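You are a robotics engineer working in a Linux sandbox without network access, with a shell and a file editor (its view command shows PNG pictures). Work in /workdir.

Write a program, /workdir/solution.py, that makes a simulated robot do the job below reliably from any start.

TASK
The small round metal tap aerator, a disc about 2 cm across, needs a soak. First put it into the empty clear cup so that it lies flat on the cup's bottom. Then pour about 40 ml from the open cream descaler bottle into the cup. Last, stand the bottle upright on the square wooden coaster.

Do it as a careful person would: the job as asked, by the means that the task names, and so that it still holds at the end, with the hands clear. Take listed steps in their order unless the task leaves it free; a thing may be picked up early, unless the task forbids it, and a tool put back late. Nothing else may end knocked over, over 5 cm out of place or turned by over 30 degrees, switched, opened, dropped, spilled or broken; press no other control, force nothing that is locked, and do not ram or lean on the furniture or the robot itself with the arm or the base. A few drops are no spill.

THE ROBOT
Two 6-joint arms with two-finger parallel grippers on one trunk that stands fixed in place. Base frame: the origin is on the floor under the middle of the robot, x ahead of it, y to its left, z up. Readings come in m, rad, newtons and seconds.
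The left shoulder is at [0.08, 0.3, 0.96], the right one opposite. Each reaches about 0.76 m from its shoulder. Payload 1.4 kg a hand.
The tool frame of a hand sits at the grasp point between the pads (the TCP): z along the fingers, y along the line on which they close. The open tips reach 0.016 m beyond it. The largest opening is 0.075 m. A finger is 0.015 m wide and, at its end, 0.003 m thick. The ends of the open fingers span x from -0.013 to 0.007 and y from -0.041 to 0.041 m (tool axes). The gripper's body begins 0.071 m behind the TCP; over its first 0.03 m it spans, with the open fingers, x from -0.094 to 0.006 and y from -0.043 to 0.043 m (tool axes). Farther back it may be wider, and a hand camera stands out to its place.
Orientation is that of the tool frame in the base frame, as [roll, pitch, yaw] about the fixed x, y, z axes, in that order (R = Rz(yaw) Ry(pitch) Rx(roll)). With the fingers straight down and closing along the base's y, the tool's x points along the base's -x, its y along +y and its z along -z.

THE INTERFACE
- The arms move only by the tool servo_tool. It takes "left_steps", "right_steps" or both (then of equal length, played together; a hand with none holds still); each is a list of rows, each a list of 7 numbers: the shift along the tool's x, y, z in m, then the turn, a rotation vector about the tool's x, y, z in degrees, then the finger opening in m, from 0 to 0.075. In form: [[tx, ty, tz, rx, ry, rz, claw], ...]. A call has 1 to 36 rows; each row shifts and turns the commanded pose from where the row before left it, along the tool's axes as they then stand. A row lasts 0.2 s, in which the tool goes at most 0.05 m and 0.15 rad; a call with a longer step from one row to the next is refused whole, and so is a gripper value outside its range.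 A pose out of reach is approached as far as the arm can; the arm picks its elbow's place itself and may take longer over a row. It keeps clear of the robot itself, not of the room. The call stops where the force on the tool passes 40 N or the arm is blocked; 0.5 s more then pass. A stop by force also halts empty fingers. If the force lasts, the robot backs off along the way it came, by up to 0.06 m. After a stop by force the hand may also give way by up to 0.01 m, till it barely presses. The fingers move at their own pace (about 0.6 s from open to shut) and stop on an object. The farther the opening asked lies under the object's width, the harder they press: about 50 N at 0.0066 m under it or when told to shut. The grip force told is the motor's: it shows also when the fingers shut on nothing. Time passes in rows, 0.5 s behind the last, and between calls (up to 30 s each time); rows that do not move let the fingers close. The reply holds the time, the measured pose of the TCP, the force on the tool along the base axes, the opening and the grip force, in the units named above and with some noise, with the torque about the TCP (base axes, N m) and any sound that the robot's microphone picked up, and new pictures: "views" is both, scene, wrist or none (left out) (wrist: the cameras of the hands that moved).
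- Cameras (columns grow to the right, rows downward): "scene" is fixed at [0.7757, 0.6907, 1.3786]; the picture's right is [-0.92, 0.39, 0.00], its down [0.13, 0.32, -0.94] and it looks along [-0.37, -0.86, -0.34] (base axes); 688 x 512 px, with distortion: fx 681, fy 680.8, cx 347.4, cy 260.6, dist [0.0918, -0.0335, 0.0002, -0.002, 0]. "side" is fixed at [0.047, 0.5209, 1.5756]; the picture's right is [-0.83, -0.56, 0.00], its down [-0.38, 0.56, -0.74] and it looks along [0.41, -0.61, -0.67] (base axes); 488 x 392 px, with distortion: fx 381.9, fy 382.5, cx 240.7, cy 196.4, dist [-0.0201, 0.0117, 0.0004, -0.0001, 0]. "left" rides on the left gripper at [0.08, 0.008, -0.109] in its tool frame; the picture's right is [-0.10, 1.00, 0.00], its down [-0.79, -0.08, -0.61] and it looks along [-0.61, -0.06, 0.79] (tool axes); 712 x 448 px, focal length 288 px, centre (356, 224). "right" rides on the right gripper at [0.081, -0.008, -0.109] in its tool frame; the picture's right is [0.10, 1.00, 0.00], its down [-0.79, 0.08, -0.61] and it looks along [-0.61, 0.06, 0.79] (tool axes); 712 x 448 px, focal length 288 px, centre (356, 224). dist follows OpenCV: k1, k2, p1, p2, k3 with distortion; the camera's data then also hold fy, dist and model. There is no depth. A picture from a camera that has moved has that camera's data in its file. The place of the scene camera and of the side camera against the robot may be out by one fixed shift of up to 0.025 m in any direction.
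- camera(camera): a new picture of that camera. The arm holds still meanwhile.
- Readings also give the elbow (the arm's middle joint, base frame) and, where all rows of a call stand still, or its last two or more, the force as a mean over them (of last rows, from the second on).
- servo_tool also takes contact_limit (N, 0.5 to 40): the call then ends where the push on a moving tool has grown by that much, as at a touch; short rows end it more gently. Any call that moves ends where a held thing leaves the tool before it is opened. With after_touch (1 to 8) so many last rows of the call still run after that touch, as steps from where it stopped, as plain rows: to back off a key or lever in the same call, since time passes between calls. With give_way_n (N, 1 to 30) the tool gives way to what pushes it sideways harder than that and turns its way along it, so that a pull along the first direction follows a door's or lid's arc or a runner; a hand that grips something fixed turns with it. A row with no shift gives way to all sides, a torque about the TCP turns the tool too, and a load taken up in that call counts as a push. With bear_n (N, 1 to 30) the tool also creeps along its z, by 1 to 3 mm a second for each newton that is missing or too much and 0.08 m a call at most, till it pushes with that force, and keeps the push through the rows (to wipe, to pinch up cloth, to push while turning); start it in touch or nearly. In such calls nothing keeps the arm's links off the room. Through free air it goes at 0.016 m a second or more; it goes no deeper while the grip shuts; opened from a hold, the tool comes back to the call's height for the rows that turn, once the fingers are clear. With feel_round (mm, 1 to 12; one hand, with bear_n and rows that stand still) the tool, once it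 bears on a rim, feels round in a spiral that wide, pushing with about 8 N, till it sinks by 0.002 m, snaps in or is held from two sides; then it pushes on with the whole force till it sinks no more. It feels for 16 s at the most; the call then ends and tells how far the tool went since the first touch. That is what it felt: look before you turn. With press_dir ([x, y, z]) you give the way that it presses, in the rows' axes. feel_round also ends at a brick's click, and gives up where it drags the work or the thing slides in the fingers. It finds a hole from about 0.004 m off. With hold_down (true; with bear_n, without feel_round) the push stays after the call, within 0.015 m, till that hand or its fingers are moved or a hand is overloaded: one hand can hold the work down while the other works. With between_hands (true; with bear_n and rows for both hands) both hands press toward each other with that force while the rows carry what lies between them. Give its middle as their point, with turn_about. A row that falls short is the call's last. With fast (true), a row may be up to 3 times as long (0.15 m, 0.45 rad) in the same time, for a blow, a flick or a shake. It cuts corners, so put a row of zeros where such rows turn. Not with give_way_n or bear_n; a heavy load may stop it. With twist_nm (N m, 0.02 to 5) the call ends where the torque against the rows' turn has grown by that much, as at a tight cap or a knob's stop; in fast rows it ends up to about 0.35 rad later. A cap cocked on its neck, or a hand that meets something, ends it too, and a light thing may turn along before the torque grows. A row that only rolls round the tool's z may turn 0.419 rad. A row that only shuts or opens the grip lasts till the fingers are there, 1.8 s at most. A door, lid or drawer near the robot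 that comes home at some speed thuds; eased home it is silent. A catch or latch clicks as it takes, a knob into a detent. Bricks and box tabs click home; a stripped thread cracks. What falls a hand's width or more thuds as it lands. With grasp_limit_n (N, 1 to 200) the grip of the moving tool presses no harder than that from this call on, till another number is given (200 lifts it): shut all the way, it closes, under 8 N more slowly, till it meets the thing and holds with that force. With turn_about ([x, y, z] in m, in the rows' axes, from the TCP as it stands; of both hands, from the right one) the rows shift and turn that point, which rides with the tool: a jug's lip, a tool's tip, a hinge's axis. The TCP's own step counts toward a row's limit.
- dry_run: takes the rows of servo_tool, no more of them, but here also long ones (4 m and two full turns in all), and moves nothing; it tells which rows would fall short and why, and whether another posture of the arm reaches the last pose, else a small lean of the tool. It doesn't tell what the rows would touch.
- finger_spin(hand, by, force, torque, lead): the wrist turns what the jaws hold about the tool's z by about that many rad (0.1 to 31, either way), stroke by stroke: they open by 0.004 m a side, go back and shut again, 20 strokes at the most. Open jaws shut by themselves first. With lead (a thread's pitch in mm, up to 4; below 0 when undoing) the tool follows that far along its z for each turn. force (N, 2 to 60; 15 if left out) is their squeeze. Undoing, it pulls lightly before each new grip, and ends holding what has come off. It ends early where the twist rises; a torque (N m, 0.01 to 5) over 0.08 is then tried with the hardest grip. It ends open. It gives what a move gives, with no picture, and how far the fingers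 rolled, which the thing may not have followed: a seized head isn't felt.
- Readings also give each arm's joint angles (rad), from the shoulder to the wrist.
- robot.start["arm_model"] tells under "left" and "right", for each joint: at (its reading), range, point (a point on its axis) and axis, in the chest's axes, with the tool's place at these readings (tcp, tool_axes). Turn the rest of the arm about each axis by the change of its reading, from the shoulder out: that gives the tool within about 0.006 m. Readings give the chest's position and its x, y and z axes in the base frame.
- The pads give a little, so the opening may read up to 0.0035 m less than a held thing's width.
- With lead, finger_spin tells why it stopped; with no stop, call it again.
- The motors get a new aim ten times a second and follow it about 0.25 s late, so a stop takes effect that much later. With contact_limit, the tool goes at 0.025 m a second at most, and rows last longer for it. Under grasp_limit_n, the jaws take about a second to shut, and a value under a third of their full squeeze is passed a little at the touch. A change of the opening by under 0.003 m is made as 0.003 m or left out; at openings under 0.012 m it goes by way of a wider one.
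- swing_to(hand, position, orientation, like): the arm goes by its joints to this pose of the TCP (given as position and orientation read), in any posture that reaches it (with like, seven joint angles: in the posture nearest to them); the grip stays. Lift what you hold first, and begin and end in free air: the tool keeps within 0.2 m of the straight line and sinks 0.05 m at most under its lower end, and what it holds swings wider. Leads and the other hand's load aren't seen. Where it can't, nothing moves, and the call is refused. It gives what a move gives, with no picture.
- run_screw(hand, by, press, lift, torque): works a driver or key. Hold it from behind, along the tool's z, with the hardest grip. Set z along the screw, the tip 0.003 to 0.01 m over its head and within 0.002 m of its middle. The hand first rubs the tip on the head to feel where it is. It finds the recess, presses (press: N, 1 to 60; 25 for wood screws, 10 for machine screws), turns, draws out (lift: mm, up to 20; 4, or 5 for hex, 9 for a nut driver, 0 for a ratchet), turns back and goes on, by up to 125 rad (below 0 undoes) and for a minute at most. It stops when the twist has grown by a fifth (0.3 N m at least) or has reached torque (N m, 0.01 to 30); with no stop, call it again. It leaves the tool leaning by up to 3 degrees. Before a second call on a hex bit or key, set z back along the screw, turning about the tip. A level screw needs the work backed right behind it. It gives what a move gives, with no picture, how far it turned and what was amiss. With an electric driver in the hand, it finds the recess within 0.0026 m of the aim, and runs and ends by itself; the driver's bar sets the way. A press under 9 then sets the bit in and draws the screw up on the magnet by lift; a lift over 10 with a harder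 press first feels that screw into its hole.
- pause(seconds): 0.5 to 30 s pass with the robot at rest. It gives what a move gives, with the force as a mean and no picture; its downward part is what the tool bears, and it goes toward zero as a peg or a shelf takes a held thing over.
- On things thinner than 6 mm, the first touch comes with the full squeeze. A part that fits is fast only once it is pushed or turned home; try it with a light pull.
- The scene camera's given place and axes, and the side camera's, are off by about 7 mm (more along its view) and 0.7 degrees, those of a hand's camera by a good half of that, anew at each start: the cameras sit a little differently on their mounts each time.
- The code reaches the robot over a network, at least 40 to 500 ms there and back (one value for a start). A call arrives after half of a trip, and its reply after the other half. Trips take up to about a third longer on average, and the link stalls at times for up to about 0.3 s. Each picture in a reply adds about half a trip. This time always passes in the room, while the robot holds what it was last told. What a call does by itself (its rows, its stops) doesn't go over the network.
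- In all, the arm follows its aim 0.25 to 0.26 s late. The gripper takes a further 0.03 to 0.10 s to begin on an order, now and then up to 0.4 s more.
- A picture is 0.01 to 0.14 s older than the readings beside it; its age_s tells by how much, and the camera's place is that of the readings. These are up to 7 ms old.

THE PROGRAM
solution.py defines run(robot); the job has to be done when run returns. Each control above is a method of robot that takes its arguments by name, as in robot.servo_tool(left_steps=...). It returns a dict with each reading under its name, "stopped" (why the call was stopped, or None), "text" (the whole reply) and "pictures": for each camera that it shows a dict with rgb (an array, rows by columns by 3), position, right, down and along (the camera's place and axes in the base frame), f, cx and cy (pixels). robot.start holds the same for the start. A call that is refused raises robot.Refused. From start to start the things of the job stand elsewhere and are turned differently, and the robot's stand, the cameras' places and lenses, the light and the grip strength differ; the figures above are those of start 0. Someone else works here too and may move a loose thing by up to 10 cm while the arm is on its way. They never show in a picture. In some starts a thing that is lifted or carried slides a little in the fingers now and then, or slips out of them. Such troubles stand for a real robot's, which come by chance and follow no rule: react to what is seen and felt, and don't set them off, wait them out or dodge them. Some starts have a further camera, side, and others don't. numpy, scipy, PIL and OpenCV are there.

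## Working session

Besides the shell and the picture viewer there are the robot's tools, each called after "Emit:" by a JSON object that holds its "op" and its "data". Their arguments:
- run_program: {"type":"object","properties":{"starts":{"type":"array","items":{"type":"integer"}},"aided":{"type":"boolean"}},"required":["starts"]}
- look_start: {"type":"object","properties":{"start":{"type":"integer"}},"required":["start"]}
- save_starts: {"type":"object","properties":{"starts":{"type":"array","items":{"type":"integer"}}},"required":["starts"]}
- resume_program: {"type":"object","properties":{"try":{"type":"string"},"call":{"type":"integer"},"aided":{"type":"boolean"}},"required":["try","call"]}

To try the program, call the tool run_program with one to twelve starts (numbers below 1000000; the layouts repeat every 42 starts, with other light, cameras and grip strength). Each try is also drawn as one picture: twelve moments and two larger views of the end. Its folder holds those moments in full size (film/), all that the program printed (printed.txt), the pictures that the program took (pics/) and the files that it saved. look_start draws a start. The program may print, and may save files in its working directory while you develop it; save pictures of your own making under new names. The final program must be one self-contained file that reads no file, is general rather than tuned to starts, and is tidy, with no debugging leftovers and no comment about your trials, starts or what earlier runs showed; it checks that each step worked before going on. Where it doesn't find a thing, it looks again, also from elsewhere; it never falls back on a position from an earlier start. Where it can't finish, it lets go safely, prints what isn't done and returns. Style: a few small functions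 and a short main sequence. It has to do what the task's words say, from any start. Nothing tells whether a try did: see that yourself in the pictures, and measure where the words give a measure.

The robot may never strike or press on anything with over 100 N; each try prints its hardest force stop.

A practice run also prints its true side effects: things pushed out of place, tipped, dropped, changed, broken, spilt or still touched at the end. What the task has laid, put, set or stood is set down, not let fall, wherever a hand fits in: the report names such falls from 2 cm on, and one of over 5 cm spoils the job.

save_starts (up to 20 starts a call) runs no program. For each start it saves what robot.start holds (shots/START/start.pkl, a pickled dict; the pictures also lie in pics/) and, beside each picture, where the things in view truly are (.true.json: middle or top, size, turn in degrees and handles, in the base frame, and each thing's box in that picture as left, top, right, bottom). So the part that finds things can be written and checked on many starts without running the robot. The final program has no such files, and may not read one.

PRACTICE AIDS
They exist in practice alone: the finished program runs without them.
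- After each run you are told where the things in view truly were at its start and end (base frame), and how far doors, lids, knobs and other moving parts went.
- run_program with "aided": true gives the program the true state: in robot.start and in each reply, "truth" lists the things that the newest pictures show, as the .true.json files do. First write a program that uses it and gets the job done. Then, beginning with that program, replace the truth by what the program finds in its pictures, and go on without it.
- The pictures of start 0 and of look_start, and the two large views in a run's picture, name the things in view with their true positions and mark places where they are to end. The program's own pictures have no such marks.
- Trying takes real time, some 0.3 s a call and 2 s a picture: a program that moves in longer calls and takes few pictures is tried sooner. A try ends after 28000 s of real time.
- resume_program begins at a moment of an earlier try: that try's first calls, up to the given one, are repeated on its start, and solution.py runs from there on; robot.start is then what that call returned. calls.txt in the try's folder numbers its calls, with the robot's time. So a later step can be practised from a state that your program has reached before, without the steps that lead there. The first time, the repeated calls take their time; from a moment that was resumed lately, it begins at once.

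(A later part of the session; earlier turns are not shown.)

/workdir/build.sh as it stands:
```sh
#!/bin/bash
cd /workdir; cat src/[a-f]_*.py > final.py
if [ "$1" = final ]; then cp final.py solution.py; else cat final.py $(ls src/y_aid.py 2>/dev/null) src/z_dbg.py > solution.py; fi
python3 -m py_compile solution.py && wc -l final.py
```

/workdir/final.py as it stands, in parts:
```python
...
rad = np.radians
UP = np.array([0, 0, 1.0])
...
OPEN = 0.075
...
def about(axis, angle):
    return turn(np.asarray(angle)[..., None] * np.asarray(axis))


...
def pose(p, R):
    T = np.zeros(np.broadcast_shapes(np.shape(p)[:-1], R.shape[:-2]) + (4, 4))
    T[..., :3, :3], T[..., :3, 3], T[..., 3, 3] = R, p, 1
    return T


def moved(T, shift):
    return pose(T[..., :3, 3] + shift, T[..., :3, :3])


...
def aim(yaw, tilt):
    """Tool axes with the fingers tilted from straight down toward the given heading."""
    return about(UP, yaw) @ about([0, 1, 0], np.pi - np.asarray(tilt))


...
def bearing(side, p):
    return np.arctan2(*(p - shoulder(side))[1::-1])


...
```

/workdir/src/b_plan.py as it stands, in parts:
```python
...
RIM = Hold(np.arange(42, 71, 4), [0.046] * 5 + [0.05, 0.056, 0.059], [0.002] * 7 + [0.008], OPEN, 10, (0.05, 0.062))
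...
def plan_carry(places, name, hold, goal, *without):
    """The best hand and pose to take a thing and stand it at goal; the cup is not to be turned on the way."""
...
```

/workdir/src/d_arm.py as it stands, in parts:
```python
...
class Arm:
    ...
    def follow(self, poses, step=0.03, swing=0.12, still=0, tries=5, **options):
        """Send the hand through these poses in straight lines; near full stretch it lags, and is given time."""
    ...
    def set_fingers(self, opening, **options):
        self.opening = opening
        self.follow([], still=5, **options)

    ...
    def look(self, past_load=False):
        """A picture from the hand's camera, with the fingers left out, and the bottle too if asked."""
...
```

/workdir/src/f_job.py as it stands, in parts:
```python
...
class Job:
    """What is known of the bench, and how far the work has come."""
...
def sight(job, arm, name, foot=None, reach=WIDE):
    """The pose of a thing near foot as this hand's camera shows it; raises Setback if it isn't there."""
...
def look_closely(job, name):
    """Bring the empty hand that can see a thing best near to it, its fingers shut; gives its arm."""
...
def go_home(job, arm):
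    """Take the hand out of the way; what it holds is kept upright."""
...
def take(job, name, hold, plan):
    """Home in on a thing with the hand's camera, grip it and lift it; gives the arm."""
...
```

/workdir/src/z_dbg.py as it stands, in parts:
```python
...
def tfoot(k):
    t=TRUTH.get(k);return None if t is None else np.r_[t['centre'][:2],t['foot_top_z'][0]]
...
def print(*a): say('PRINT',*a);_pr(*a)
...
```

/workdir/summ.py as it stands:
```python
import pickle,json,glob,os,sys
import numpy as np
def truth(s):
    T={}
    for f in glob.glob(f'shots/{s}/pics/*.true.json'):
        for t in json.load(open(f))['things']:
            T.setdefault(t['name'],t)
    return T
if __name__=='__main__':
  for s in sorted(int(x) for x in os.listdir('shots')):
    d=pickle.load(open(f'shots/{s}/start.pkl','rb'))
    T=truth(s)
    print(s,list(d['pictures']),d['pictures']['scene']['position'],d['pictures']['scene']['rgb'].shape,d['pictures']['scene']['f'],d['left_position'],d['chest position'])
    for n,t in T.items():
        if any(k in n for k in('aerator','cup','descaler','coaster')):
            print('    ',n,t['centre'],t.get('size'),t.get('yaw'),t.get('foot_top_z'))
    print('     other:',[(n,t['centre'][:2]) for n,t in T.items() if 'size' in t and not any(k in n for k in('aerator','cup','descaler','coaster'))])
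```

```bash
cd /workdir; cat src/f_job.py
```

```text
# ---------------------------------------------------------------- handling things

WIDE = (0.04, 0.04, 0.03)  # how far a thing may seem to be from where another camera placed it
# Where the left hand looks from, and where it waits: x, y, z, and yaw, tilt and roll in degrees.
LOOKOUTS = {'aslant': (0.331, 0.244, 1.158, -23.7, 33.5, -15), 'steep': (0.406, 0.103, 1.232, 10.4, 49.7, 161),
            'near': (0.3, 0.2, 1.08, -5, 22, 0), 'far': (0.44, 0.16, 1.1, -20, 30, 0),
            'aside': (0.3, 0.33, 1.14, -20, 43, 0)}


class Job:
    """What is known of the bench, and how far the work has come."""

    def __init__(self, robot):
        self.robot = robot
        self.arms = {side: Arm(robot, side) for side in (1, -1)}
        self.places = {}
        self.delivered = False  # whether the aerator is thought to be in the cup
        self.level = CUP_FLOOR
        self.alarms = 0

    def free_arms(self):
        return [arm for arm in self.arms.values() if not arm.holding]

    def other_arm(self, arm):
        other = self.arms[-arm.side]
        return as_posts(*bulk(other.pose, other.side, OPEN, other.load()))

    def posts(self, arm, *without):
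        return np.vstack([obstacles(self.places, *without), self.other_arm(arm)])

    def fixed_views(self):
        return [View(self.robot.camera(camera=name)['pictures'][name]) for name in ('scene', 'side')
                if name in self.robot.start['pictures']]


def lookout(side, kind):
    """A pose high over the bench's edge from which the hand's camera sees the bench."""
    x, y, z, yaw, tilt, roll = LOOKOUTS[kind]
    return pose([x, y * side, z], aim(rad(yaw * side), rad(tilt)) @ about(UP, rad(roll * side)))


def get_ready(job):
    """Raise the hands that hang in front of the bench, drawing them back first."""
    for arm in job.arms.values():
        (_, y, z), R = arm.pose[:3, 3], arm.pose[:3, :3]
        arm.follow([pose([0.25, y, z], R), pose([0.25, y, max(z, 0.98)], R), lookout(arm.side, 'aside')])


def survey(job):
    """Place the things with the fixed cameras and the empty hands' ones, from more places while one is missing."""
    views = []
    for arm in job.free_arms():
        shots = []
        for kind in ('steep', 'aslant'):
            arm.swing_to(lookout(arm.side, kind))
            shots.append((arm.look(), arm.pose))
        arm.follow([lookout(arm.side, 'aside')])
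        arm.camera_offset = arm.camera_offset + camera_offset(shots)[0]
        views += [view for view, _ in shots]
    views += job.fixed_views()
    sought = sorted({*LOOKS, 'pad'} - {arm.holding for arm in job.arms.values()} - {'aerator' * job.delivered})
    found, needed = find_things(views, sought), set(sought) & set(CLEAR)
    for kind, arm in product(('near', 'far'), job.free_arms()):
        if needed - set(found):
            arm.travel(lookout(arm.side, kind), np.vstack([obstacles(found), job.other_arm(arm)]))
            views.append(arm.look())
            arm.follow([lookout(arm.side, 'aside')])
            found = find_things(views, sought)
    found = {**find_things(views, sorted(needed - set(found) - set(job.places)), SURE / 2), **found}
    job.places.update({name: foot for name, foot in found.items()
                       if name not in job.places or distance(foot, job.places[name]) > 0.03})
    for name in needed - set(job.places):
        raise Setback(f'the {name} is not to be seen')
    job.places.setdefault('edge', np.array([front_edge(views, min(p[0] for p in job.places.values())), 0, BENCH]))


def glance(job, arm):
    """Make sure, with the cameras that are not on this hand, that nothing large has been moved meanwhile."""
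    if job.alarms < 2:
        views = job.fixed_views() + [other.look() for other in job.free_arms() if other is not arm]
        for name, foot in find_things(views, sorted({'cup', 'bottle', 'coaster'} & set(job.places))).items():
            if 0.05 < distance(foot, job.places[name]) < 0.14:
                job.places[name], job.alarms = foot, job.alarms + 1
                raise Setback(f'the {name} has been moved')


def sight(job, arm, name, foot=None, reach=WIDE):
    """The pose of a thing near foot as this hand's camera shows it; raises Setback if it isn't there."""
    foot = job.places[name] + DROOP * UP if foot is None else foot
    seen, clearness = fit(arm.look(past_load=True), name, pose(foot, np.eye(3)), reach)
    if clearness < CLEAR[name] * (1.4 if np.max(reach) < 0.015 else 1):  # a closer look has to be clearer
        raise Setback(f'the {name} is not where it was')
    job.places[name] = np.r_[seen[:2, 3], job.places[name][2]]
    return seen


def look_closely(job, name):
    """Bring the empty hand that can see a thing best near to it, its fingers shut; gives its arm."""
    plan = min((plan_watch(job.places, arm.side, name, job.other_arm(arm)) for arm in job.free_arms()),
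               key=lambda plan: plan.risk + (job.arms[plan.side].width > 0.03) * 0.2)
    arm = job.arms[plan.side]
    if job.arms[-arm.side].width < 0.03:
        go_home(job, job.arms[-arm.side])
    arm.set_fingers(0)
    arm.travel(plan.put, job.posts(arm))
    return arm


def go_home(job, arm):
    """Take the hand out of the way; what it holds is kept upright."""
    if arm.holding:
        arm.travel(pose([0.36, 0.26 * arm.side, 1.0], np.eye(3)) @ np.linalg.inv(arm.grip), job.posts(arm))
    else:
        arm.travel(lookout(arm.side, 'aside'), job.posts(arm))
        arm.set_fingers(OPEN)


def withdraw(job):
    """Break off whatever the hands were doing, and clear the view of the bench."""
    for arm in sorted(job.arms.values(), key=lambda arm: not arm.holding):
        if arm.holding:
            axis = (arm.pose @ arm.grip)[:3, 2]
            upright = turn(np.cross(axis, UP) / np.sinc(np.arccos(axis[2]) / np.pi)) @ arm.pose[:3, :3]
            arm.follow([pose(arm.pose[:3, 3] + 0.04 * UP, upright)], 0.01, 0.08)
        elif arm.pose[2, 3] < BENCH + 0.15:
            narrow, arm.bias[2] = arm.width < 0.03, DROOP  # narrow fingers may be in the cup
            arm.set_fingers(arm.width + 0.005 if narrow else OPEN)
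            arm.follow([moved(arm.pose, 0.06 * UP) if narrow else backed_off(arm.pose)], 0.01)
    for arm in sorted(job.arms.values(), key=lambda arm: bool(arm.holding)):
        go_home(job, arm)


def take(job, name, hold, plan):
    """Home in on a thing with the hand's camera, grip it and lift it; gives the arm."""
    arm, foot = job.arms[plan.side], job.places[name]
    T = moved(plan.take, -foot)
    way = np.arctan2(T[1, 2], T[0, 2])
    first = backed_off(T) if name == 'aerator' else pose(0.11 * UP - 0.08 * heading(way), aim(way, rad(48)))
    arm.set_fingers(hold.opening)
    arm.travel(arm.within_reach(moved(first, foot), 0.495), job.posts(arm))
    glance(job, arm)
    foot = sight(job, arm, name)[:3, 3]
    if name != 'aerator':
        arm.follow([backed_off(moved(T, foot))])
    arm.settle(backed_off(moved(T, foot), 0.03 if name == 'aerator' else 0.05))
    seen = sight(job, arm, name, foot, 0.012)
    if name == 'aerator':
        arm.touch_down(moved(T, seen[:3, 3]))
        seen = sight(job, arm, name, seen[:3, 3], 0.008)
    else:
        arm.settle(moved(T, seen[:3, 3]), 0.004, 0.01)
    arm.set_fingers(0, grasp_limit_n=hold.squeeze)
    if not hold.widths[0] < arm.width < hold.widths[1]:
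        raise Setback(f'the fingers missed the {name}')
    arm.holding, arm.grip = name, np.linalg.inv(arm.pose) @ seen if name == 'cup' else grip_on(seen, arm.pose)
    foot = job.places.pop(name)
    arm.grip[1, 3], arm.droop = 0, seen[2, 3] - foot[2]
    if name == 'cup':
        job.places.setdefault('home', foot)
    arm.settle(moved(arm.pose, 0.03 * UP - 0.015 * heading(bearing(arm.side, foot))), 0.008, 0.008)
    return arm


def check_grip(arm):
    """See how the bottle now sits in the fingers."""
    seen, clearness = fit(arm.look(), 'bottle', arm.pose @ arm.grip, (0.012, 0.005, 0.02))
    if clearness < CLEAR['bottle']:
        raise Setback('the bottle has shifted in the fingers')
    arm.grip = grip_on(seen, arm.pose)


def let_go(arm, opening):
    arm.holding = None
    arm.set_fingers(opening)


def set_down(job, arm, goal, *without):
    """Carry the held thing to goal, lower it until it stands, let go and back off."""
    def over(height):
        return moved(plan_setting(job.places, arm.side, name, arm.grip, goal, *without).put, (arm.droop + height) * UP)

    name = arm.holding
    arm.travel(over(0.04), job.posts(arm, name, *without))
    glance(job, arm)
    if name == 'bottle':
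        check_grip(arm)
    arm.settle(over(0.02), 0.005, 0.01)
    arm.touch_down(over(0))
    foot = (arm.pose @ arm.grip)[:3, 3]
    job.places[name] = np.r_[foot[:2], goal[2]]
    let_go(arm, min(arm.width + 0.025, OPEN))
    arm.bias[2] = DROOP
    arm.follow([backed_off(arm.pose)], 0.015)
    sight(job, arm, name, foot, 0.02)
    go_home(job, arm)


def empty_hands(job, stage):
    """Stand any held thing on a free spot that suits both its hand and the stage that comes next."""
    def trouble(spot):
        setting = plan_setting(job.places, arm.side, arm.holding, arm.grip, spot).risk
        return setting ** 3 + min(stage({**job.places, arm.holding: spot}).risk, 1.5) ** 3 if setting < 1 else 9 + setting

    for arm in job.arms.values():
        if arm.holding:
            set_down(job, arm, min(free_spots(job.places, arm.holding), key=trouble))


def prepare(job, names, *stages):
    """The plan for the first of these stages, after moving aside or nearer those named things that make it hard."""
    empty_hands(job, stages[0])
    for _ in range(4):
        relay = plan_relay(job.places, names, stages) if stages[0](job.places).risk > 0.85 else None
        if relay is None:
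            break
        name, spot, carry = relay
        set_down(job, take(job, name, RELAY[name], carry), spot)
    plan = stages[0](job.places)
    if plan.risk > 1.3:
        raise Setback('there is no clear way to do it')
    return plan


def with_bottle(job, can_go_on):
    """The arm that holds the bottle by its body, if it can go on with that grip."""
    for arm in job.arms.values():
        if arm.holding == 'bottle' and arm.width > BODY.widths[0] and can_go_on(arm):
            return arm


# ---------------------------------------------------------------- the aerator

def reach_in(job, arm, R, point, height):
    """Bring a point of the tool, with these axes, to this height over the cup's foot; gives the cup's pose."""
    T, back = pose(-R @ point, R), -heading(np.arctan2(R[1, 2], R[0, 2]))
    arm.travel(moved(T, job.places['cup'] + 0.09 * UP + 0.03 * back), job.posts(arm))
    cup = sight(job, arm, 'cup')
    arm.settle(moved(T, cup[:3, 3] + height * UP + 0.006 * back))
    return sight(job, arm, 'cup', cup[:3, 3], 0.012)


def insert_aerator(job):
    """Pinch the aerator, lower it as deep into the cup as the hand fits, and let go."""
    job.delivered = False
    plan = prepare(job, RELAY, plan_insertion, plan_return, plan_pouring)
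    arm, R = take(job, 'aerator', PINCH, plan), plan.put[:3, :3]
    job.delivered, middle = True, (arm.grip @ [0, 0, 0.006, 1])[:3]
    cup = reach_in(job, arm, R, middle, 0.075)
    ahead, deepest = heading(np.arctan2(R[1, 2], R[0, 2])), np.interp(np.arccos(-R[2, 2]), rad([23, 34]), [0.037, 0.044])
    for height, far in ((0.058, 0.004), (deepest, 0.007)):
        arm.settle(pose((cup @ [0, 0, height, 1])[:3] + far * ahead - R @ middle, R), 0.0025, 0.006)
    let_go(arm, arm.width + 0.005)
    arm.set_fingers(0)
    arm.bias[2] = max(arm.bias[2], DROOP)
    arm.follow([moved(arm.pose, 0.055 * UP)], 0.007)


def lies_flat(job):
    """Look through the cup's wall: whether the aerator lies flat in it or stands on its edge."""
    arm = look_closely(job, 'cup')
    seen, clearness = aerator_in(arm.look(), sight(job, arm, 'cup'))
    go_home(job, arm)
    job.places.pop('aerator', None)
    job.delivered = bool(clearness > CLEAR['aerator'])
    if not job.delivered:
        raise Setback('the aerator is not seen in the cup')
    return seen[2, 2] > 0.7


def topple_aerator(job):
    """Set the shut fingers on the standing aerator and draw it over toward the middle of the cup."""
    plan = prepare(job, RELAY, plan_insertion, plan_return)
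    arm, R, tip = job.arms[plan.side], plan.put[:3, :3], np.array([0.004, 0, 0.016])
    arm.set_fingers(0)
    cup = reach_in(job, arm, R, tip, 0.062)
    seen = aerator_in(arm.look(), cup)[0]
    if seen[2, 2] < 0.7:
        middle = (seen @ [0, 0, 0.006, 1])[:3]
        inward = seen[:3, 2] * np.sign(seen[:3, 2] @ (cup[:3, 3] - middle))
        top = pose(middle + 0.0107 * cup[:3, 2] + 0.002 * inward - R @ tip, R)
        arm.settle(moved(top, 0.018 * UP), 0.0025, 0.006)
        arm.touch_down(top)
        start = arm.pose
        for far in np.arange(0.01, 0.04, 0.005):
            if (arm.pose - start)[:3, 3] @ inward < 0.012:
                arm.follow([moved(start, far * inward)], 0.005)
    arm.bias[2] = DROOP
    arm.follow([moved(arm.pose, 0.012 * UP), pose(cup[:3, 3] + 0.085 * UP - R @ tip, R)], 0.006)


def put_aerator_in_cup(job):
    """The cup is fetched nearer for this where the hand could not reach into it steeply, and is then put back."""
    empty_hands(job, plan_insertion)
    for _ in range(10):
        if 'aerator' in job.places and distance(job.places['aerator'], job.places['cup']) > 0.03:
            insert_aerator(job)
        elif not lies_flat(job):
            topple_aerator(job)
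        elif cup_is_away(job.places):
            plan = prepare(job, ['bottle'], plan_return, plan_pouring)
            goal = return_spot(job.places)
            set_down(job, take(job, 'cup', RIM, plan), goal)
        else:
            job.places.pop('home', None)
            return
    raise Setback('the aerator will not lie flat')


# ---------------------------------------------------------------- the descaler

def lip_error(view, bottle, cup, seen):
    """How far the mouth is from where the pouring hand takes it to be; view shows that hand's cup at seen."""
    guess = moved(bottle @ pose(0.118 * UP, np.eye(3)), (seen @ [0, 0, 0.06, 1])[:3] - 0.06 * UP - cup)
    mouth, clearness = fit(view, 'mouth', guess, 0.03)
    ray, error = guess[:3, 3] - view.eye, (mouth - guess)[:3, 3]
    faces_camera = -ray @ guess[:3, 2] > 0.55 * np.linalg.norm(ray)
    return (error - ray * (error @ ray) / (ray @ ray)).clip(-0.01, [0.01, 0.01, 0.003]) * (faces_camera and clearness > 1.6)


def dose(job, arm, watcher, gauge, tipped):
    """Tip the bottle bit by bit while the other hand's camera reads the level; each reading limits the tipping."""
    tip, limit, dry = 60, 100, job.level
    for _ in range(4):
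        start = max(job.level, 0.01)
        while millilitres(job.level) < DOSE - 2 and tip < limit:
            clock = arm.clock
            arm.follow([tipped(tip)], swing=0.03)
            arm.bias += 0.25 * (tipped(tip) - arm.pose)[:3, 3] * (tip < 75)
            job.level = gauge.level(watcher.look())
            if job.level > start:
                limit = min(limit, tip + 0.7 + (DOSE - millilitres(job.level)) / FLOW)
            tip += min(arm.clock - clock, 1.5) * (0.3 if job.level > dry else 1 if tip > 66 else 2)
        arm.follow([moved(tipped(tip - 10), 0.008 * UP)], swing=0.06, still=8)  # the hand sinks as it turns back
        job.level = [gauge.level(watcher.look()) for _ in range(2)][-1]
        if millilitres(job.level) >= DOSE - 4:
            return arm.follow([moved(tipped(55), 0.008 * UP)], swing=0.06)
        tip, limit = tip - 1.5, min(tip + (DOSE - millilitres(job.level)) / FLOW, 100)
    raise Setback('too little has come out of the bottle')


def pour_descaler(job):
    if millilitres(job.level) >= DOSE - 4:
        return
    arm = with_bottle(job, lambda arm: pours(job.places, arm.side, arm.grip)[0].risk < 0.85)
    if not arm:
        prepare(job, ['bottle'], plan_pouring)
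        arm = take(job, 'bottle', BODY, plan_pouring(job.places, watched=True))
    check_grip(arm)
    pour, watch = plan_watched_pour(job.places, arm.side, arm.grip)
    cup, watcher = job.places['cup'] + DROOP * UP, job.arms[watch.side]

    def tipped(tip):
        return pour_poses(cup, arm.grip, pour.yaw, pour.swing, np.array(tip))

    arm.travel(tipped(0), job.posts(arm))
    arm.follow([tipped(15)], 0.01, 0.06)
    arm.settle(tipped(30), 0.006, 0.01)
    check_grip(arm)
    cup = (sight(job, arm, 'cup') @ [0, 0, 0.06, 1])[:3] - 0.06 * UP
    arm.follow([tipped(42)], 0.01, 0.06)
    arm.settle(tipped(55), 0.004, 0.01)
    watcher.set_fingers(0)
    watcher.travel(watch.put, job.posts(watcher))
    job.robot.pause(seconds=2)
    seen, view = sight(job, watcher, 'cup'), watcher.look()
    cup = cup - lip_error(view, arm.pose @ arm.grip, cup, seen)
    arm.settle(tipped(55), 0.004, 0.01)
    dose(job, arm, watcher, Gauge(view, seen, job.level), tipped)
    go_home(job, watcher)
    arm.follow([tipped(tip) for tip in (42, 30, 15, 0)], 0.01, 0.06)


def stands_on_coaster(job):
    """Look whether the bottle stands upright with its whole foot on the coaster."""
    arm = look_closely(job, 'bottle')
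    bottle, view = sight(job, arm, 'bottle'), arm.look()
    view.hide(drawn(view, 'bottle', bottle[None])[0])
    coaster, clearness = fit(view, 'coaster', moved(bottle, -0.012 * UP), (0.04, 0.04, 0.006))
    go_home(job, arm)
    offset = np.linalg.solve(coaster, bottle)
    return clearness > CLEAR['coaster'] and abs(offset[:2, 3]).max() < 0.02 and bottle[2, 2] > np.cos(rad(12))


def stand_bottle_on_coaster(job):
    def top():
        return job.places['coaster'] + 0.012 * UP

    def can_reach(arm):
        return plan_setting(job.places, arm.side, 'bottle', arm.grip, top(), 'coaster').risk < 0.9

    for _ in range(3):
        if 'bottle' in job.places and distance(job.places['bottle'], top()) < 0.05 and stands_on_coaster(job):
            return
        arm = with_bottle(job, can_reach) or take(job, 'bottle', BODY, prepare(job, ['bottle'], plan_standing))
        arm.travel(plan_watch(job.places, arm.side, 'coaster', job.other_arm(arm), arm.load()).put, job.posts(arm))
        sight(job, arm, 'coaster')
        set_down(job, arm, top(), 'coaster')
    raise Setback('the bottle will not stand on the coaster')


# ---------------------------------------------------------------- the job

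def give_up(job, steps):
    """Stand down what is held, take the hands away and tell what is left."""
    try:
        withdraw(job)
        empty_hands(job, lambda places: Plan(0, 0, None, None))
    except (Setback, job.robot.Refused) as setback:
        print('Could not clear up:', setback)
    print('Not done:', ', '.join(step.__name__.replace('_', ' ') for step in steps))


def run(robot):
    job = Job(robot)
    steps = [put_aerator_in_cup, pour_descaler, stand_bottle_on_coaster]
    for attempt in range(8):
        try:
            withdraw(job) if attempt else get_ready(job)
            survey(job)
            while steps:
                steps[0](job)
                steps.pop(0)
            return
        except (Setback, robot.Refused) as setback:
            print('Taking a fresh look, since', setback)
    give_up(job, steps)
```

```bash
cd /workdir; ls runs | tail -15; ls runs/045_start21; cat runs/045_start21/printed.txt; ls shots | head -50; cat shots/0/pics/*side*.true.json 2>/dev/null | head -c 2500; cat lib.py; cat t8.py; cat ed.py; cat so.sh
```

```text
043_start9
044_start0
044_start9
045_start0
045_start12
045_start16
045_start19
045_start2
045_start20
045_start21
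045_start24
045_start25
045_start28
045_start6
045_start8
calls.txt
film
film.png
log.pkl
out.txt
pics
printed.txt
solution.py
Taking a fresh look, since the fingers missed the bottle
Taking a fresh look, since the sprayer has been moved
Taking a fresh look, since the sprayer has been moved
0
1
10
11
12
13
14
15
16
17
18
19
2
20
21
22
23
24
25
26
27
28
29
3
30
31
4
5
6
7
8
9
{"time_s": 0.0, "things": [{"name": "tap aerator", "centre": [0.425, -0.021, 0.906], "size": [0.022, 0.021, 0.012], "yaw": 65.0, "tilt": 0, "foot_top_z": [0.9, 0.912], "box": [235, 212, 244, 222]}, {"name": "dosing cup", "centre": [0.607, 0.037, 0.93], "size": [0.06, 0.057, 0.06], "yaw": -147.0, "tilt": 0, "foot_top_z": [0.9, 0.96], "box": [152, 178, 178, 210]}, {"name": "descaler bottle", "centre": [0.683, -0.151, 0.965], "size": [0.06, 0.058, 0.13], "yaw": 32.0, "tilt": 0, "foot_top_z": [0.9, 1.03], "box": [178, 114, 201, 162]}, {"name": "split wooden coaster", "centre": [0.538, -0.224, 0.906], "size": [0.09, 0.09, 0.012], "yaw": 74.0, "tilt": 0, "foot_top_z": [0.9, 0.912], "box": [224, 145, 268, 175]}, {"name": "paint pad", "centre": [0.43, 0.21, 0.927], "size": [0.08, 0.05, 0.055], "yaw": -90.0, "tilt": 0, "foot_top_z": [0.9, 0.955]}, {"name": "touch-up paint tray", "centre": [0.43, 0.46, 0.91], "size": [0.1, 0.07, 0.02], "yaw": -90.0, "tilt": 0, "foot_top_z": [0.9, 0.92], "box": [37, 347, 113, 398]}, {"name": "pressure sprayer", "centre": [0.53, -0.411, 1.006], "size": [0.234, 0.124, 0.212], "yaw": -90.0, "tilt": 0, "foot_top_z": [0.9, 1.112], "box": [261, 63, 305, 143]}, {"name": "right tool drawer", "centre": [0.536, -0.23, 0.761], "handles": [[0.338, -0.23, 0.782]], "moves": "slides", "axis": [-1.0, 0.0, 0.0], "now": 0.0, "shut_open": [0.0, 0.336], "box": [227, 167, 333, 303]}, {"name": "left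 tool drawer", "centre": [0.536, 0.43, 0.761], "handles": [[0.338, 0.43, 0.782]], "moves": "slides", "axis": [-1.0, 0.0, 0.0], "now": 0.0, "shut_open": [0.0, 0.336], "box": [137, 291, 227, 398]}, {"name": "glue gun switch", "centre": [0.622, 0.362, 0.935], "handles": [[0.622, 0.363, 0.938]], "moves": "turns", "axis": [1.0, 0.0, 0.0], "pivot": [0.622, 0.36, 0.93], "now": -0.0, "shut_open": [0.0, 40.0], "box": [46, 277, 54, 283]}, {"name": "sprayer vent key", "centre": [0.576, -0.41, 1.056], "handles": [[0.578, -0.41, 1.058]], "moves": "slides", "axis": [-0.71, 0.0, -0.71], "now": -0.0, "shut_open": [0.0, 0.003]}, {"name": "glue gun", "centre": [0.669, 0.35, 0.915], "size": [0.22, 0.133, 0.03], "yaw": -90.0, "tilt": 0, "foot_top_z": [0.9, 0.93], "handles": [[0.695, 0.326, 0.915]], "box": [9, 244, 103, 325]}, {"name": "sprayer pump handle", "centre": [0.53, -0.41, 1.141], "handles": [[0.53, -0.41, 1.141]], "moves": "slides", "axis": [0.0, 0.0, 1.0], "now": -0.0, "shut_open": [0.0, 0.09], "box": [278, 53, 294, 72]}, {"name": "sprayer thumb trigger", "centre": [0.53exec(''.join(open(f'/workdir/src/{n}.py').read() for n in('a_geo','b_plan','c_vis','e_find')))
import pickle,sys,time,glob,os
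from mont import mont
np.set_printoptions(suppress=True,precision=4,linewidth=200)
KEY={'aerator':'tap aerator','cup':'dosing cup','bottle':'descaler bottle','coaster':'split wooden coaster','pad':'paint pad','sprayer':'pressure sprayer','cap':'descaler cap'}
def TT(r,h): return pose(np.array(r[h+'_position']),Rotation.from_euler('xyz',r[h+'_orientation']).as_matrix())
def rgb(v): return np.clip(np.exp(v.light)-20+.5,0,255).astype(np.uint8)[...,::-1].copy()
def crop(v,lines,size=300,pad=.35,cols=((0,255,0),(255,0,0),(0,0,255)),text=''):
    uv=np.concatenate(lines);lo,hi=uv.min(0),uv.max(0);c=(lo+hi)/2;w=max((hi-lo).max()*(1+2*pad),30);s=size/w
    M=np.float32([[s,0,size/2-s*c[0]],[0,s,size/2-s*c[1]]]);im=cv2.warpAffine(rgb(v),M,(size,size),flags=cv2.INTER_CUBIC)
    for l,col in zip(lines,list(cols)*9):
        for p in l@M[:,:2].T+M[:,2]: cv2.circle(im,(int(p[0]*16),int(p[1]*16)),14,col,-1,cv2.LINE_AA,4)
    cv2.putText(im,text,(3,14),0,.45,(0,0,0),3);cv2.putText(im,text,(3,14),0,.45,(255,255,255),1);return im
def unpack(p):
    v=View(p['pic']);v.eye=p['eye'];v.free=(cv2.imdecode(p['free'],0)/255).astype(np.float32);v.truth=p['truth'];return v
def load(run): return pickle.load(open(glob.glob('/workdir/runs/%s/log.pkl'%(run.replace('s','_start') if 's' in run else run+'*'))[0],'rb'))
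import sys,time
exec(open('src/a_geo.py').read()+open('src/b_plan.py').read())
from summ import truth
KEY={'aerator':'tap aerator','cup':'dosing cup','bottle':'descaler bottle','coaster':'split wooden coaster','pad':'paint pad','sprayer':'pressure sprayer'}
def world(s):
    T=truth(s);W={k:np.r_[T[n]['centre'][:2],.9] for k,n in KEY.items() if n in T};W['cap']=W['pad']+[.27,-.24,0] if 'descaler cap' not in T else np.r_[T['descaler cap']['centre'][:2],.9];W['pad end']=W['pad']+[0,.018,0];W['pad']=W['pad']-[0,.018,0];W['edge']=np.array([([t['handles'][0][0]+.012 for k,t in T.items() if 'tool drawer' in k]+[min(p[0] for p in W.values())-.05])[0]+float(__import__('os').environ.get('DE',0)),0,.9]);return W
def yt(T): return '%d/%d'%(np.degrees(np.arctan2(T[1,2],T[0,2])),np.degrees(np.arccos(-T[2,2])))
def prep(W,names,*stages):
    o=''
    for k in range(4):
        p=stages[0](W)
        if p.risk<.85: break
        r=plan_relay(W,names,stages)
        if r is None: break
        if r[0]=='cup': W.setdefault('home',W['cup'])
        o+=' [%.2f: %s %s %d mm %.2f]'%(p.risk,r[0],'LR'[r[2].side<0],distance(r[1],W[r[0]])*1e3,r[2].risk);W[r[0]]=r[1]
    p=stages[0](W);return p,o+' %s %s %.2f %s'%(stages[0].__name__[5:8].upper(),'LR'[p.side<0],p.risk,yt(p.take))
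def play(W):
    p,o=prep(W,RELAY,plan_insertion,plan_return,plan_pouring);o+=' '+yt(p.put);W.pop('aerator')
    if cup_is_away(W):
        p,t=prep(W,['bottle'],plan_return,plan_pouring);W['cup']=return_spot(W);o+=t+' %d'%(distance(W['cup'],W['home'])*1e3)
    W.pop('home',0)
    p,t=prep(W,['bottle'],plan_pouring);o+=t
    g=grip_on(pose(W.pop('bottle'),np.eye(3)),p.take);q,w=plan_watched_pour(W,p.side,g);o+=' pour %.2f span %.3f'%(q.risk,posture(q.poses,p.side)[1].max())
    o+=' watch %.2f %.2f'%(w.risk,np.linalg.norm((w.put@[.08,0,-.109,1])[:2]-W['cup'][:2]))
    o+=' coa %.2f'%plan_setting(W,p.side,'bottle',g,W['coaster']+.012*UP,'coaster').risk
    return o
if __name__=='__main__':
  for s in (map(int,sys.argv[1:]) if sys.argv[1:] else range(32)):
    t0=time.time();print('%2d'%s+play(world(s)),'%.0fs'%(time.time()-t0),flush=True)
def sub(f,a,b):
    f='/workdir/src/'+f;s=open(f).read();assert s.count(a)==1,(f,a,s.count(a));open(f,'w').write(s.replace(a,b))
def span(f,a,b,new):
    f='/workdir/src/'+f;s=open(f).read();i=s.index(a);j=s.index(b,i+1) if b else len(s);open(f,'w').write(s[:i]+new+s[j:])
#!/bin/bash
# short view of a run's log
grep -v -e "level#" -e set_fingers -e " settle" runs/$1*/out.txt | sed -E 's/np.float64\(([0-9.]{4})[0-9]*\)/\1/g; s/\(([0-9]+) calls\) //; s/ +/ /g; s/\.0([],)])/\1/g; s/missing set\(\)//' | awk '/MOVED/{if(m==$4)next; m=$4; print; next}{m="";print}' | cut -c1-${2:-170}
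```

```bash
cd /workdir; cat t39.py; cat t49.py; cat t50.py; cat t56.py; cat t57.py; nproc
```

```text
from lib import *
for d in sorted(sum((glob.glob('runs/%s*'%a) for a in sys.argv[1:]),[])):
  if not os.path.exists(d+'/log.pkl'): continue
  L=pickle.load(open(d+'/log.pkl','rb'));lv=[e for e in L if e.get('kind')=='level']
  if not lv: continue
  o=[l for l in open(d+'/out.txt') if 'plan_watched' in l][-1].split();yaw,sw=int(o[o.index('yaw')+1]),int(o[o.index('swing')+1]);way=heading(rad(yaw+sw));out=[]
  for e in lv[::max(len(lv)//6,1)]+lv[-2:-1]:
    t=e['view']['truth'];b=t['bottle'];a=rad(b['tilt']);lip=np.array(b['centre'])+.065*(np.sin(a)*way+np.cos(a)*UP)+.017*(np.cos(a)*way-np.sin(a)*UP)-t['cup']['centre']
    out.append('%d:(%d,%d,%d)'%(b['tilt'],lip@way*1e3,lip@np.cross(UP,way)*1e3,lip[2]*1e3+30))
  print(d[5:],'cup',t['cup']['centre'][:2],yaw,sw,' '.join(out),'%.0f ml'%millilitres(lv[-1]['level']))
from t44 import *
for run in sys.argv[1:]:
    T,V,lv=frames(run);g=Gauge(V[0],T,CUP_FLOOR);o=[]
    for v in V[1:]:
        l=g.level(v)
        if l>CUP_FLOOR or o: o.append('%d:%d'%(v.truth['bottle']['tilt'],millilitres(l)))
    print(run,'%.2f'%np.linalg.norm(V[0].eye-T[:3,3]),' '.join(o))
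from t44 import *
ims=[]
for run in sys.argv[1:]:
    T,V,lv=frames(run);d=drawn(V[0],'cup',T[None])[0];box=[np.array([d.min(0),d.max(0)])]
    for i in [0,len(V)-4,len(V)-1]:
        v=V[i];ring=v.project(carried(T,inner_radius(lv[i])*heading(np.linspace(0,6.28,10))+lv[i]*UP))
        ims.append(cv2.putText(crop(v,[ring,box[0]],size=260,pad=.15)[::-1,::-1].copy(),'%s %.2f %d ml'%(run[3:],np.linalg.norm(v.eye-T[:3,3]),millilitres(lv[i])),(3,14),0,.5,(255,0,0),2))
mont(ims,'view/a.jpg',6)
from lib import *
for d in sorted(glob.glob('runs/04[45]*')):
    L=pickle.load(open(d+'/log.pkl','rb'));E=[e for e in L if e.get('name')=='coaster' and np.max(e['reach'])==.04 and e['reach'][2]>.01]
    for e in E:
        v=unpack(e['view']);t=v.truth['coaster']['centre'];o=d[5:]
        for reach in((.04,.04,.03),(.07,.07,.035)):
            t0=time.time();T,c=fit(v,'coaster',e['guess'],reach);o+=' | %.2f %s %.0fs'%(c,((T[:3,3]-[*t[:2],.9])*1e3).round(),time.time()-t0)
        print(o)
from lib import *
ims=[];D=[]
for d in sorted(glob.glob('runs/04[45]*')+glob.glob('runs/019*')):
    if not os.path.exists(d+'/log.pkl'): continue
    L=pickle.load(open(d+'/log.pkl','rb'))
    for e in L:
        if e.get('name')=='coaster' and e['kind']=='fit' and np.ndim(e['reach']) and e['reach'][2]>.01: D.append((d[5:],e))
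pickle.dump(D,open('/tmp/coa.pkl','wb'))
for n,e in D:
    v=unpack(e['view']);t=v.truth['coaster'];Tt=pose(np.r_[t['centre'][:2],.9],about(UP,rad(t['yaw'])));b=drawn(v,'coaster',Tt[None])[0]
    im=crop(v,[drawn(v,'coaster',e['T'][None])[0][::3],np.array([b.min(0),b.max(0)])],size=250,pad=.12)[::-1,::-1].copy();ims.append(cv2.putText(im,'%s %.2f'%(n,e['c']),(3,14),0,.5,(255,0,0),2))
mont(ims,'view/a.jpg',6)
2
```

```bash
cd /workdir; python3 t39.py 045 | sed -E 's/ [0-9]+:\([-0-9,]+\)//g'; for s in 0 2 12 24 25 6 8 21; do echo -n "$s: "; tail -1 runs/045_start$s/calls.txt | cut -c1-150; done; grep -n "go_home\|travel" runs/045_start12/out.txt | tail -8; cat summ.py | head -20
```

```text
045_start0 cup [0.613, 0.041] 31 70 41 ml
045_start12 cup [0.524, -0.038] 74 59 46 ml
045_start19 cup [0.719, 0.207] -2 70 56 ml
045_start2 cup [0.447, -0.061] 31 -50 49 ml
045_start20 cup [0.584, 0.192] 33 50 43 ml
045_start21 cup [0.713, -0.061] 27 70 44 ml
045_start24 cup [0.532, 0.038] 28 -59 43 ml
045_start25 cup [0.587, 0.023] 62 59 40 ml
045_start28 cup [0.607, 0.079] 42 70 41 ml
045_start6 cup [0.646, -0.039] 39 70 49 ml
045_start8 cup [0.69, 0.154] -28 -70 51 ml
0: 251 385.3 s servo_tool
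2: 266 497.6 s servo_tool
12: 350 565.6 s servo_tool
24: 280 450.2 s servo_tool
25: 348 579.9 s servo_tool
6: 233 460.3 s servo_tool
8: 325 545.2 s servo_tool
21: 417 790.3 s servo_tool
129:215 430.7 travel (1 calls) right to [ 0.586 -0.11   1.02 ] 74/69 err [-1.1 -1.8 16.6]
136:224 445.4 travel (1 calls) left to [0.453 0.112 1.009] -19/48 err [-1.8  4.1  4.7]
181:311 495.2 travel (1 calls) left to [0.3  0.33 1.14] -20/43 err [-0.9 -1.   6.5]
183:315 512.2 travel (2 calls) right to [ 0.382 -0.202  1.022] -51/42 err [-0.4 -1.2 21.8]
185:317 519.1 travel (1 calls) right to [ 0.515 -0.182  1.027] 14/70 err [-3.7 -1.2 16.2]
194:343 551.1 travel (1 calls) right to [ 0.3  -0.33  1.14] 20/43 err [ 0.4 -1.2  7.1]
197:346 558.9 travel (1 calls) right to [ 0.439 -0.235  0.995] -28/48 err [-2.1 -0.6  3. ]
200:349 563.2 travel (1 calls) right to [ 0.3  -0.33  1.14] 20/43 err [ 3.1 -0.7  5.8]
import pickle,json,glob,os,sys
import numpy as np
def truth(s):
    T={}
    for f in glob.glob(f'shots/{s}/pics/*.true.json'):
        for t in json.load(open(f))['things']:
            T.setdefault(t['name'],t)
    return T
if __name__=='__main__':
  for s in sorted(int(x) for x in os.listdir('shots')):
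    d=pickle.load(open(f'shots/{s}/start.pkl','rb'))
    T=truth(s)
    print(s,list(d['pictures']),d['pictures']['scene']['position'],d['pictures']['scene']['rgb'].shape,d['pictures']['scene']['f'],d['left_position'],d['chest position'])
    for n,t in T.items():
        if any(k in n for k in('aerator','cup','descaler','coaster')):
            print('    ',n,t['centre'],t.get('size'),t.get('yaw'),t.get('foot_top_z'))
    print('     other:',[(n,t['centre'][:2]) for n,t in T.items() if 'size' in t and not any(k in n for k in('aerator','cup','descaler','coaster'))])
```

```bash
cd /workdir; cat > src/y_aid.py <<'EOF'

def run(robot):
    job = Job(robot)
    job.alarms = 9
    for a in job.arms.values():
        a.set_fingers(OPEN)
    robot.camera(camera='scene')
    for a in job.arms.values():
        a.look()
    for k in ('cup', 'bottle', 'coaster', 'sprayer', 'pad', 'cap'):
        if k in TRUTH:
            job.places[k] = tfoot(k)
    arm = look_closely(job, 'cup')
    seen = sight(job, arm, 'cup')
    go_home(job, arm)
    plan = plan_carry(job.places, 'cup', RIM, job.places['cup'])
    print('plan', plan.risk, plan.side)
    arm = take(job, 'cup', RIM, plan)
    arm.set_fingers(0, grasp_limit_n=25)
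    p = np.array([0.5, 0.1 * arm.side, 1.06])
    R = aim(bearing(arm.side, p), rad(60))
    arm.follow([moved(arm.pose, 0.1 * UP), pose(p, R)], 0.01, 0.06)
    arm.follow([pose(p, aim(bearing(arm.side, p), rad(95)))], 0.01, 0.06)
    T = arm.command
    arm.follow([T @ pose(0 * UP, about(UP, rad(a))) for a in (60, 112)], 0.01, 0.06, still=20)
    robot.pause(seconds=8)
    robot.camera(camera='scene')
    print(TRUTH.get('cup'))
EOF
./build.sh
```

```text
1231 final.py
```

Emit:
{"op": "resume_program", "data": {"try": "045_start0", "call": 251, "aided": true}}

```text
start 0: the program ran to its end; ended at 454 s after 29 calls; force stops 0; side effects: dose cup tipped; spilled 40 ml or g; dose cup was pushed out of place; dose cup is still touched; something was spilt; picture: runs/046_start0/film.png
truly, at the start (base frame, m): tap aerator middle [0.425, -0.021, 0.906], turned 65.0 degrees; dosing cup middle [0.607, 0.037, 0.93], turned -147.0 degrees; descaler bottle middle [0.683, -0.151, 0.965], turned 32.0 degrees; split wooden coaster middle [0.538, -0.224, 0.906], turned 74.0 degrees; paint pad middle [0.43, 0.21, 0.927], turned -90.0 degrees; touch-up paint tray middle [0.43, 0.46, 0.91], turned -90.0 degrees; pressure sprayer middle [0.53, -0.411, 1.006], turned -90.0 degrees; right tool drawer middle [0.536, -0.23, 0.761], slid to 0.0 (shut 0.0, open 0.336); left tool drawer middle [0.536, 0.43, 0.761], slid to 0.0 (shut 0.0, open 0.336); glue gun switch middle [0.622, 0.362, 0.935], turned to -0.0 degrees (shut 0.0, open 40.0); sprayer vent key middle [0.576, -0.41, 1.056], slid to -0.0 (shut 0.0, open 0.003); glue gun middle [0.669, 0.35, 0.915], turned -90.0 degrees; sprayer pump handle middle [0.53, -0.41, 1.141], slid to -0.0 (shut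 0.0, open 0.09); sprayer thumb trigger middle [0.53, -0.472, 1.105], slid to -0.0 (shut 0.0, open 0.003); glue gun trigger middle [0.672, 0.367, 0.915], slid to -0.0 (shut 0.0, open 0.014); dish soap bottle flip lid middle [0.134, -0.682, 0.776], turned to -0.0 degrees (shut 0.0, open 150.0)
truly, at the end (base frame, m): tap aerator middle [0.506, 0.082, 0.91], turned -125.0 degrees; dosing cup middle [0.529, 0.085, 1.103], turned 93.0 degrees; descaler bottle middle [0.546, -0.216, 0.977], turned 37.0 degrees; split wooden coaster middle [0.538, -0.224, 0.906], turned 74.0 degrees; paint pad middle [0.43, 0.21, 0.927], turned -90.0 degrees; sprayer pump handle middle [0.53, -0.41, 1.141], slid to -0.0 (shut 0.0, open 0.09); sprayer thumb trigger middle [0.53, -0.472, 1.105], slid to -0.0 (shut 0.0, open 0.003); pressure sprayer middle [0.53, -0.411, 1.006], turned -90.0 degrees; descaler cap middle [0.7, -0.03, 0.91], turned 0.0 degrees; sprayer vent key middle [0.576, -0.41, 1.056], slid to -0.0 (shut 0.0, open 0.003); lantern middle [0.77, 0.15, 0.966], turned 0.0 degrees; lantern switch middle [0.787, 0.102, 0.928], turned to 0.0 degrees (shut 0.0, open 40.0); lantern battery bay spring contact middle [0.804, 0.127, 0.958], slid to -0.0 (shut 0.0, open 0.004); glue gun switch middle [0.622, 0.362, 0.935], turned to -0.0 degrees (shut 0.0, open 40.0); rechargeable battery middle [0.8, 0.07, 0.925], turned 0.0 degrees; rechargeable battery middle [0.8, 0.03, 0.925], turned 0.0 degrees
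truly, parts that move: right tool drawer slides from 0 (shut) to 336 (open) mm: 0 at the start, 0 to 0 on the way, 0 at the end; left tool drawer slides from 0 (shut) to 336 (open) mm: 0 at the start, 0 to 0 on the way, 0 at the end; glue gun switch turns from 0 (shut) to 40 (open) degrees: -0 at the start, -0 to -0 on the way, -0 at the end; sprayer vent key slides from 0 (shut) to 3 (open) mm: -0 at the start, -0 to -0 on the way, -0 at the end; sprayer pump handle slides from 0 (shut) to 90 (open) mm: -0 at the start, -0 to -0 on the way, -0 at the end; sprayer thumb trigger slides from 0 (shut) to 3 (open) mm: -0 at the start, -0 to -0 on the way, -0 at the end; glue gun trigger slides from 0 (shut) to 14 (open) mm: -0 at the start, -0 to -0 on the way, -0 at the end; dish soap bottle flip lid turns from 0 (shut) to 150 (open) degrees: -0 at the start, -0 to -0 on the way, -0 at the end
plan 0.0 1
{'name': 'dosing cup', 'centre': [0.529, 0.085, 1.103], 'size': [0.06, 0.057, 0.06], 'yaw': 93.0, 'tilt': 109, 'foot_top_z': [1.054, 1.152]}
```

Emit:
{"op": "resume_program", "data": {"try": "045_start2", "call": 266, "aided": true}}

```text
start 2: the program ran to its end; ended at 575 s after 29 calls; force stops 0; side effects: dose cup tipped; spilled 46 ml or g; dose cup was pushed out of place; dose cup is still touched; something was spilt; picture: runs/047_start2/film.png
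truly, at the start (base frame, m): tap aerator middle [0.484, 0.037, 0.906], turned 58.0 degrees; dosing cup middle [0.452, -0.062, 0.93], turned 83.0 degrees; descaler bottle middle [0.651, -0.279, 0.965], turned -108.0 degrees; split wooden coaster middle [0.481, -0.269, 0.906], turned -68.0 degrees; touch-up paint tray middle [0.48, 0.41, 0.91], turned -90.0 degrees; paint pad middle [0.48, 0.111, 0.927], turned -90.0 degrees; right tool drawer middle [0.586, -0.28, 0.761], slid to 0.0 (shut 0.0, open 0.336); left tool drawer middle [0.586, 0.38, 0.761], slid to 0.0 (shut 0.0, open 0.336); trimmer battery middle [0.53, 0.55, 0.932], turned -90.0 degrees; pressure sprayer middle [0.58, -0.51, 1.006], turned -90.0 degrees; glue gun middle [0.719, 0.3, 0.915], turned -90.0 degrees; sprayer vent key middle [0.626, -0.509, 1.056], slid to -0.0 (shut 0.0, open 0.003); sprayer pump handle middle [0.58, -0.509, 1.141], slid to -0.0 (shut 0.0, open 0.09); sprayer thumb trigger middle [0.58, -0.571, 1.105], slid to -0.0 (shut 0.0, open 0.003)
truly, at the end (base frame, m): tap aerator middle [0.485, 0.048, 0.906], turned 116.0 degrees; dosing cup middle [0.544, 0.1, 1.068], turned 150.0 degrees; descaler bottle middle [0.475, -0.278, 0.977], turned -69.0 degrees; split wooden coaster middle [0.481, -0.269, 0.906], turned -68.0 degrees; paint pad middle [0.48, 0.111, 0.927], turned -90.0 degrees; glue gun middle [0.719, 0.3, 0.915], turned -90.0 degrees; lantern middle [0.82, 0.1, 0.966], turned 0.0 degrees; descaler cap middle [0.75, -0.08, 0.91], turned 0.0 degrees; sprayer pump handle middle [0.58, -0.509, 1.141], slid to -0.0 (shut 0.0, open 0.09); lantern switch middle [0.837, 0.052, 0.928], turned to 0.0 degrees (shut 0.0, open 40.0); touch-up paint tray middle [0.48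, 0.41, 0.91], turned -90.0 degrees; rechargeable battery middle [0.85, 0.02, 0.925], turned 0.0 degrees; pressure sprayer middle [0.58, -0.51, 1.006], turned -90.0 degrees; sprayer thumb trigger middle [0.58, -0.571, 1.105], slid to -0.0 (shut 0.0, open 0.003); rechargeable battery middle [0.85, -0.02, 0.925], turned 0.0 degrees; sprayer vent key middle [0.626, -0.509, 1.056], slid to -0.0 (shut 0.0, open 0.003)
truly, parts that move: right tool drawer slides from 0 (shut) to 336 (open) mm: 0 at the start, 0 to 0 on the way, 0 at the end; left tool drawer slides from 0 (shut) to 336 (open) mm: 0 at the start, 0 to 0 on the way, 0 at the end; sprayer vent key slides from 0 (shut) to 3 (open) mm: -0 at the start, -0 to -0 on the way, -0 at the end; sprayer pump handle slides from 0 (shut) to 90 (open) mm: -0 at the start, -0 to -0 on the way, -0 at the end; sprayer thumb trigger slides from 0 (shut) to 3 (open) mm: -0 at the start, -0 to -0 on the way, -0 at the end; parts drawer a1 slides from 0 (shut) to 105 (open) mm: 0 at the start, 0 to 0 on the way, 0 at the end; parts drawer b1 slides from 0 (shut) to 105 (open) mm: 0 at the start, 0 to 0 on the way, 0 at the end; parts drawer c1 slides from 0 (shut) to 105 (open) mm: 0 at the start, 0 to 0 on the way, 0 at the end
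plan 0.0 1
{'name': 'dosing cup', 'centre': [0.544, 0.1, 1.068], 'size': [0.06, 0.057, 0.06], 'yaw': 150.0, 'tilt': 104, 'foot_top_z': [1.027, 1.109]}
```

```bash
cd /workdir; cp src/y_aid.py dump_aid.py; rm src/y_aid.py; cat t44.py; for s in 0 2 12 24 25 6 8 21 28 20; do echo "== $s"; grep "level#" runs/045_start$s/out.txt | awk '$6>0{printf "%s:%s:%s ", $2,$8,$6}'; echo; done
```

```text
from lib import *
def frames(run):
    L=load(run);lv=[i for i,e in enumerate(L) if e['kind']=='level'];e=[e for e in L[:lv[0]] if e.get('name')=='cup'][-1];v0=unpack(e['view'])
    return fit(v0,'cup',e['T'],.025)[0] if run<'019' else e['T'],[v0]+[unpack(L[i]['view']) for i in lv],[0]+[L[i]['level'] for i in lv]
if __name__=='__main__':
  ims=[]
  for run in sys.argv[2:]:
    T,V,lv=frames(run);d=drawn(V[0],'cup',T[None])[0];box=[np.array([d.min(0),d.max(0)])]
    for i in [0]+list(range(len(V)-int(sys.argv[1]),len(V))):
        v=V[i];ring=v.project(carried(T,inner_radius(lv[i])*heading(np.linspace(0,6.28,10))+lv[i]*UP))
        ims.append(cv2.putText(crop(v,[ring,box[0]],size=260,pad=.12)[::-1,::-1].copy(),'%d: %.1f'%(i,lv[i]*1e3),(3,14),0,.5,(255,0,0),2))
  mont(ims,'view/a.jpg',6)
== 0
305.7:81:0.9 307.3:81:0.9 308.9:82:7.2 310.6:83:7.2 312.2:83:21.4 313.8:83:21.4 315.5:84:23.3 317.1:84:23.3 318.7:85:24.3 320.4:85:28.2 322.0:86:39.3 324.8:76:41.3 324.8:76:41.3 
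== 2
397.1:79:10.0 398.7:79:15.6 400.3:80:23.3 401.9:80:28.2 403.6:81:34.2 405.2:81:37.2 406.9:82:41.3 410.5:72:48.6 410.5:72:48.6 
== 12
453.4:60:3.6 455.4:62:1.8 475.8:82:3.6 476.8:82:3.6 477.7:82:19.4 478.6:83:18.5 479.5:83:19.4 480.4:84:24.3 481.4:84:29.2 482.3:84:28.2 483.2:84:29.2 484.1:85:29.2 485.0:85:34.2 485.9:85:35.2 487.0:85:41.3 489.9:75:46.5 489.9:75:46.5 
== 24
360.2:80:0.9 361.3:80:0.9 362.3:81:0.9 363.4:81:16.6 364.5:81:16.6 365.6:82:18.5 366.6:82:20.4 367.7:82:21.4 368.7:83:24.3 369.8:83:26.2 370.8:84:27.2 371.9:84:29.2 372.9:84:35.2 374.0:84:39.3 377.1:75:43.4 377.1:75:43.4 
== 25
499.8:80:0.9 500.8:80:9.1 501.8:80:9.1 502.7:81:23.3 503.7:81:24.3 504.7:81:24.3 505.6:82:24.3 506.6:82:26.2 507.6:82:27.2 508.5:82:30.2 509.5:82:39.3 512.5:72:40.3 512.5:72:40.3 
== 6
369.6:80:2.7 371.2:80:2.7 372.7:81:2.7 374.3:81:26.2 375.9:82:29.2 377.5:82:33.2 379.1:82:33.2 380.8:83:42.3 384.4:72:48.6 384.4:72:48.6 
== 8
463.7:80:7.2 464.6:81:7.2 465.5:81:22.3 466.4:81:24.3 467.3:82:26.2 468.2:82:27.2 469.1:82:28.2 470.0:82:28.2 470.9:83:29.2 471.7:83:29.2 472.6:83:31.2 473.5:83:30.2 474.6:84:29.2 475.5:84:44.4 478.4:73:49.7 478.4:73:50.7 
== 21
710.4:81:1.8 712.0:82:7.2 713.9:82:10.0 715.6:82:21.4 717.2:83:24.3 718.9:83:28.2 720.5:84:28.2 722.2:84:35.2 723.9:85:42.3 726.7:74:44.4 726.7:74:44.4 
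== 28
571.8:77:0.9 574.5:78:3.6 577.1:78:7.2 579.6:79:7.2 582.3:79:19.4 584.8:79:21.4 587.5:80:26.2 590.0:80:28.2 592.7:81:28.2 595.3:81:38.2 599.1:71:41.3 599.1:71:41.3 
== 20
307.6:83:0.9 308.4:83:0.9 309.3:84:9.1 310.2:84:10.0 311.0:84:10.0 311.9:85:12.8 312.8:85:16.6 313.6:85:16.6 314.5:85:22.3 315.4:85:22.3 316.2:86:25.2 317.1:86:24.3 318.1:86:28.2 318.9:87:26.2 319.8:87:26.2 320.7:87:29.2 321.6:87:29.2 322.4:87:33.2 323.3:88:34.2 324.2:88:38.2 327.1:78:44.4 327.1:78:43.4 
```

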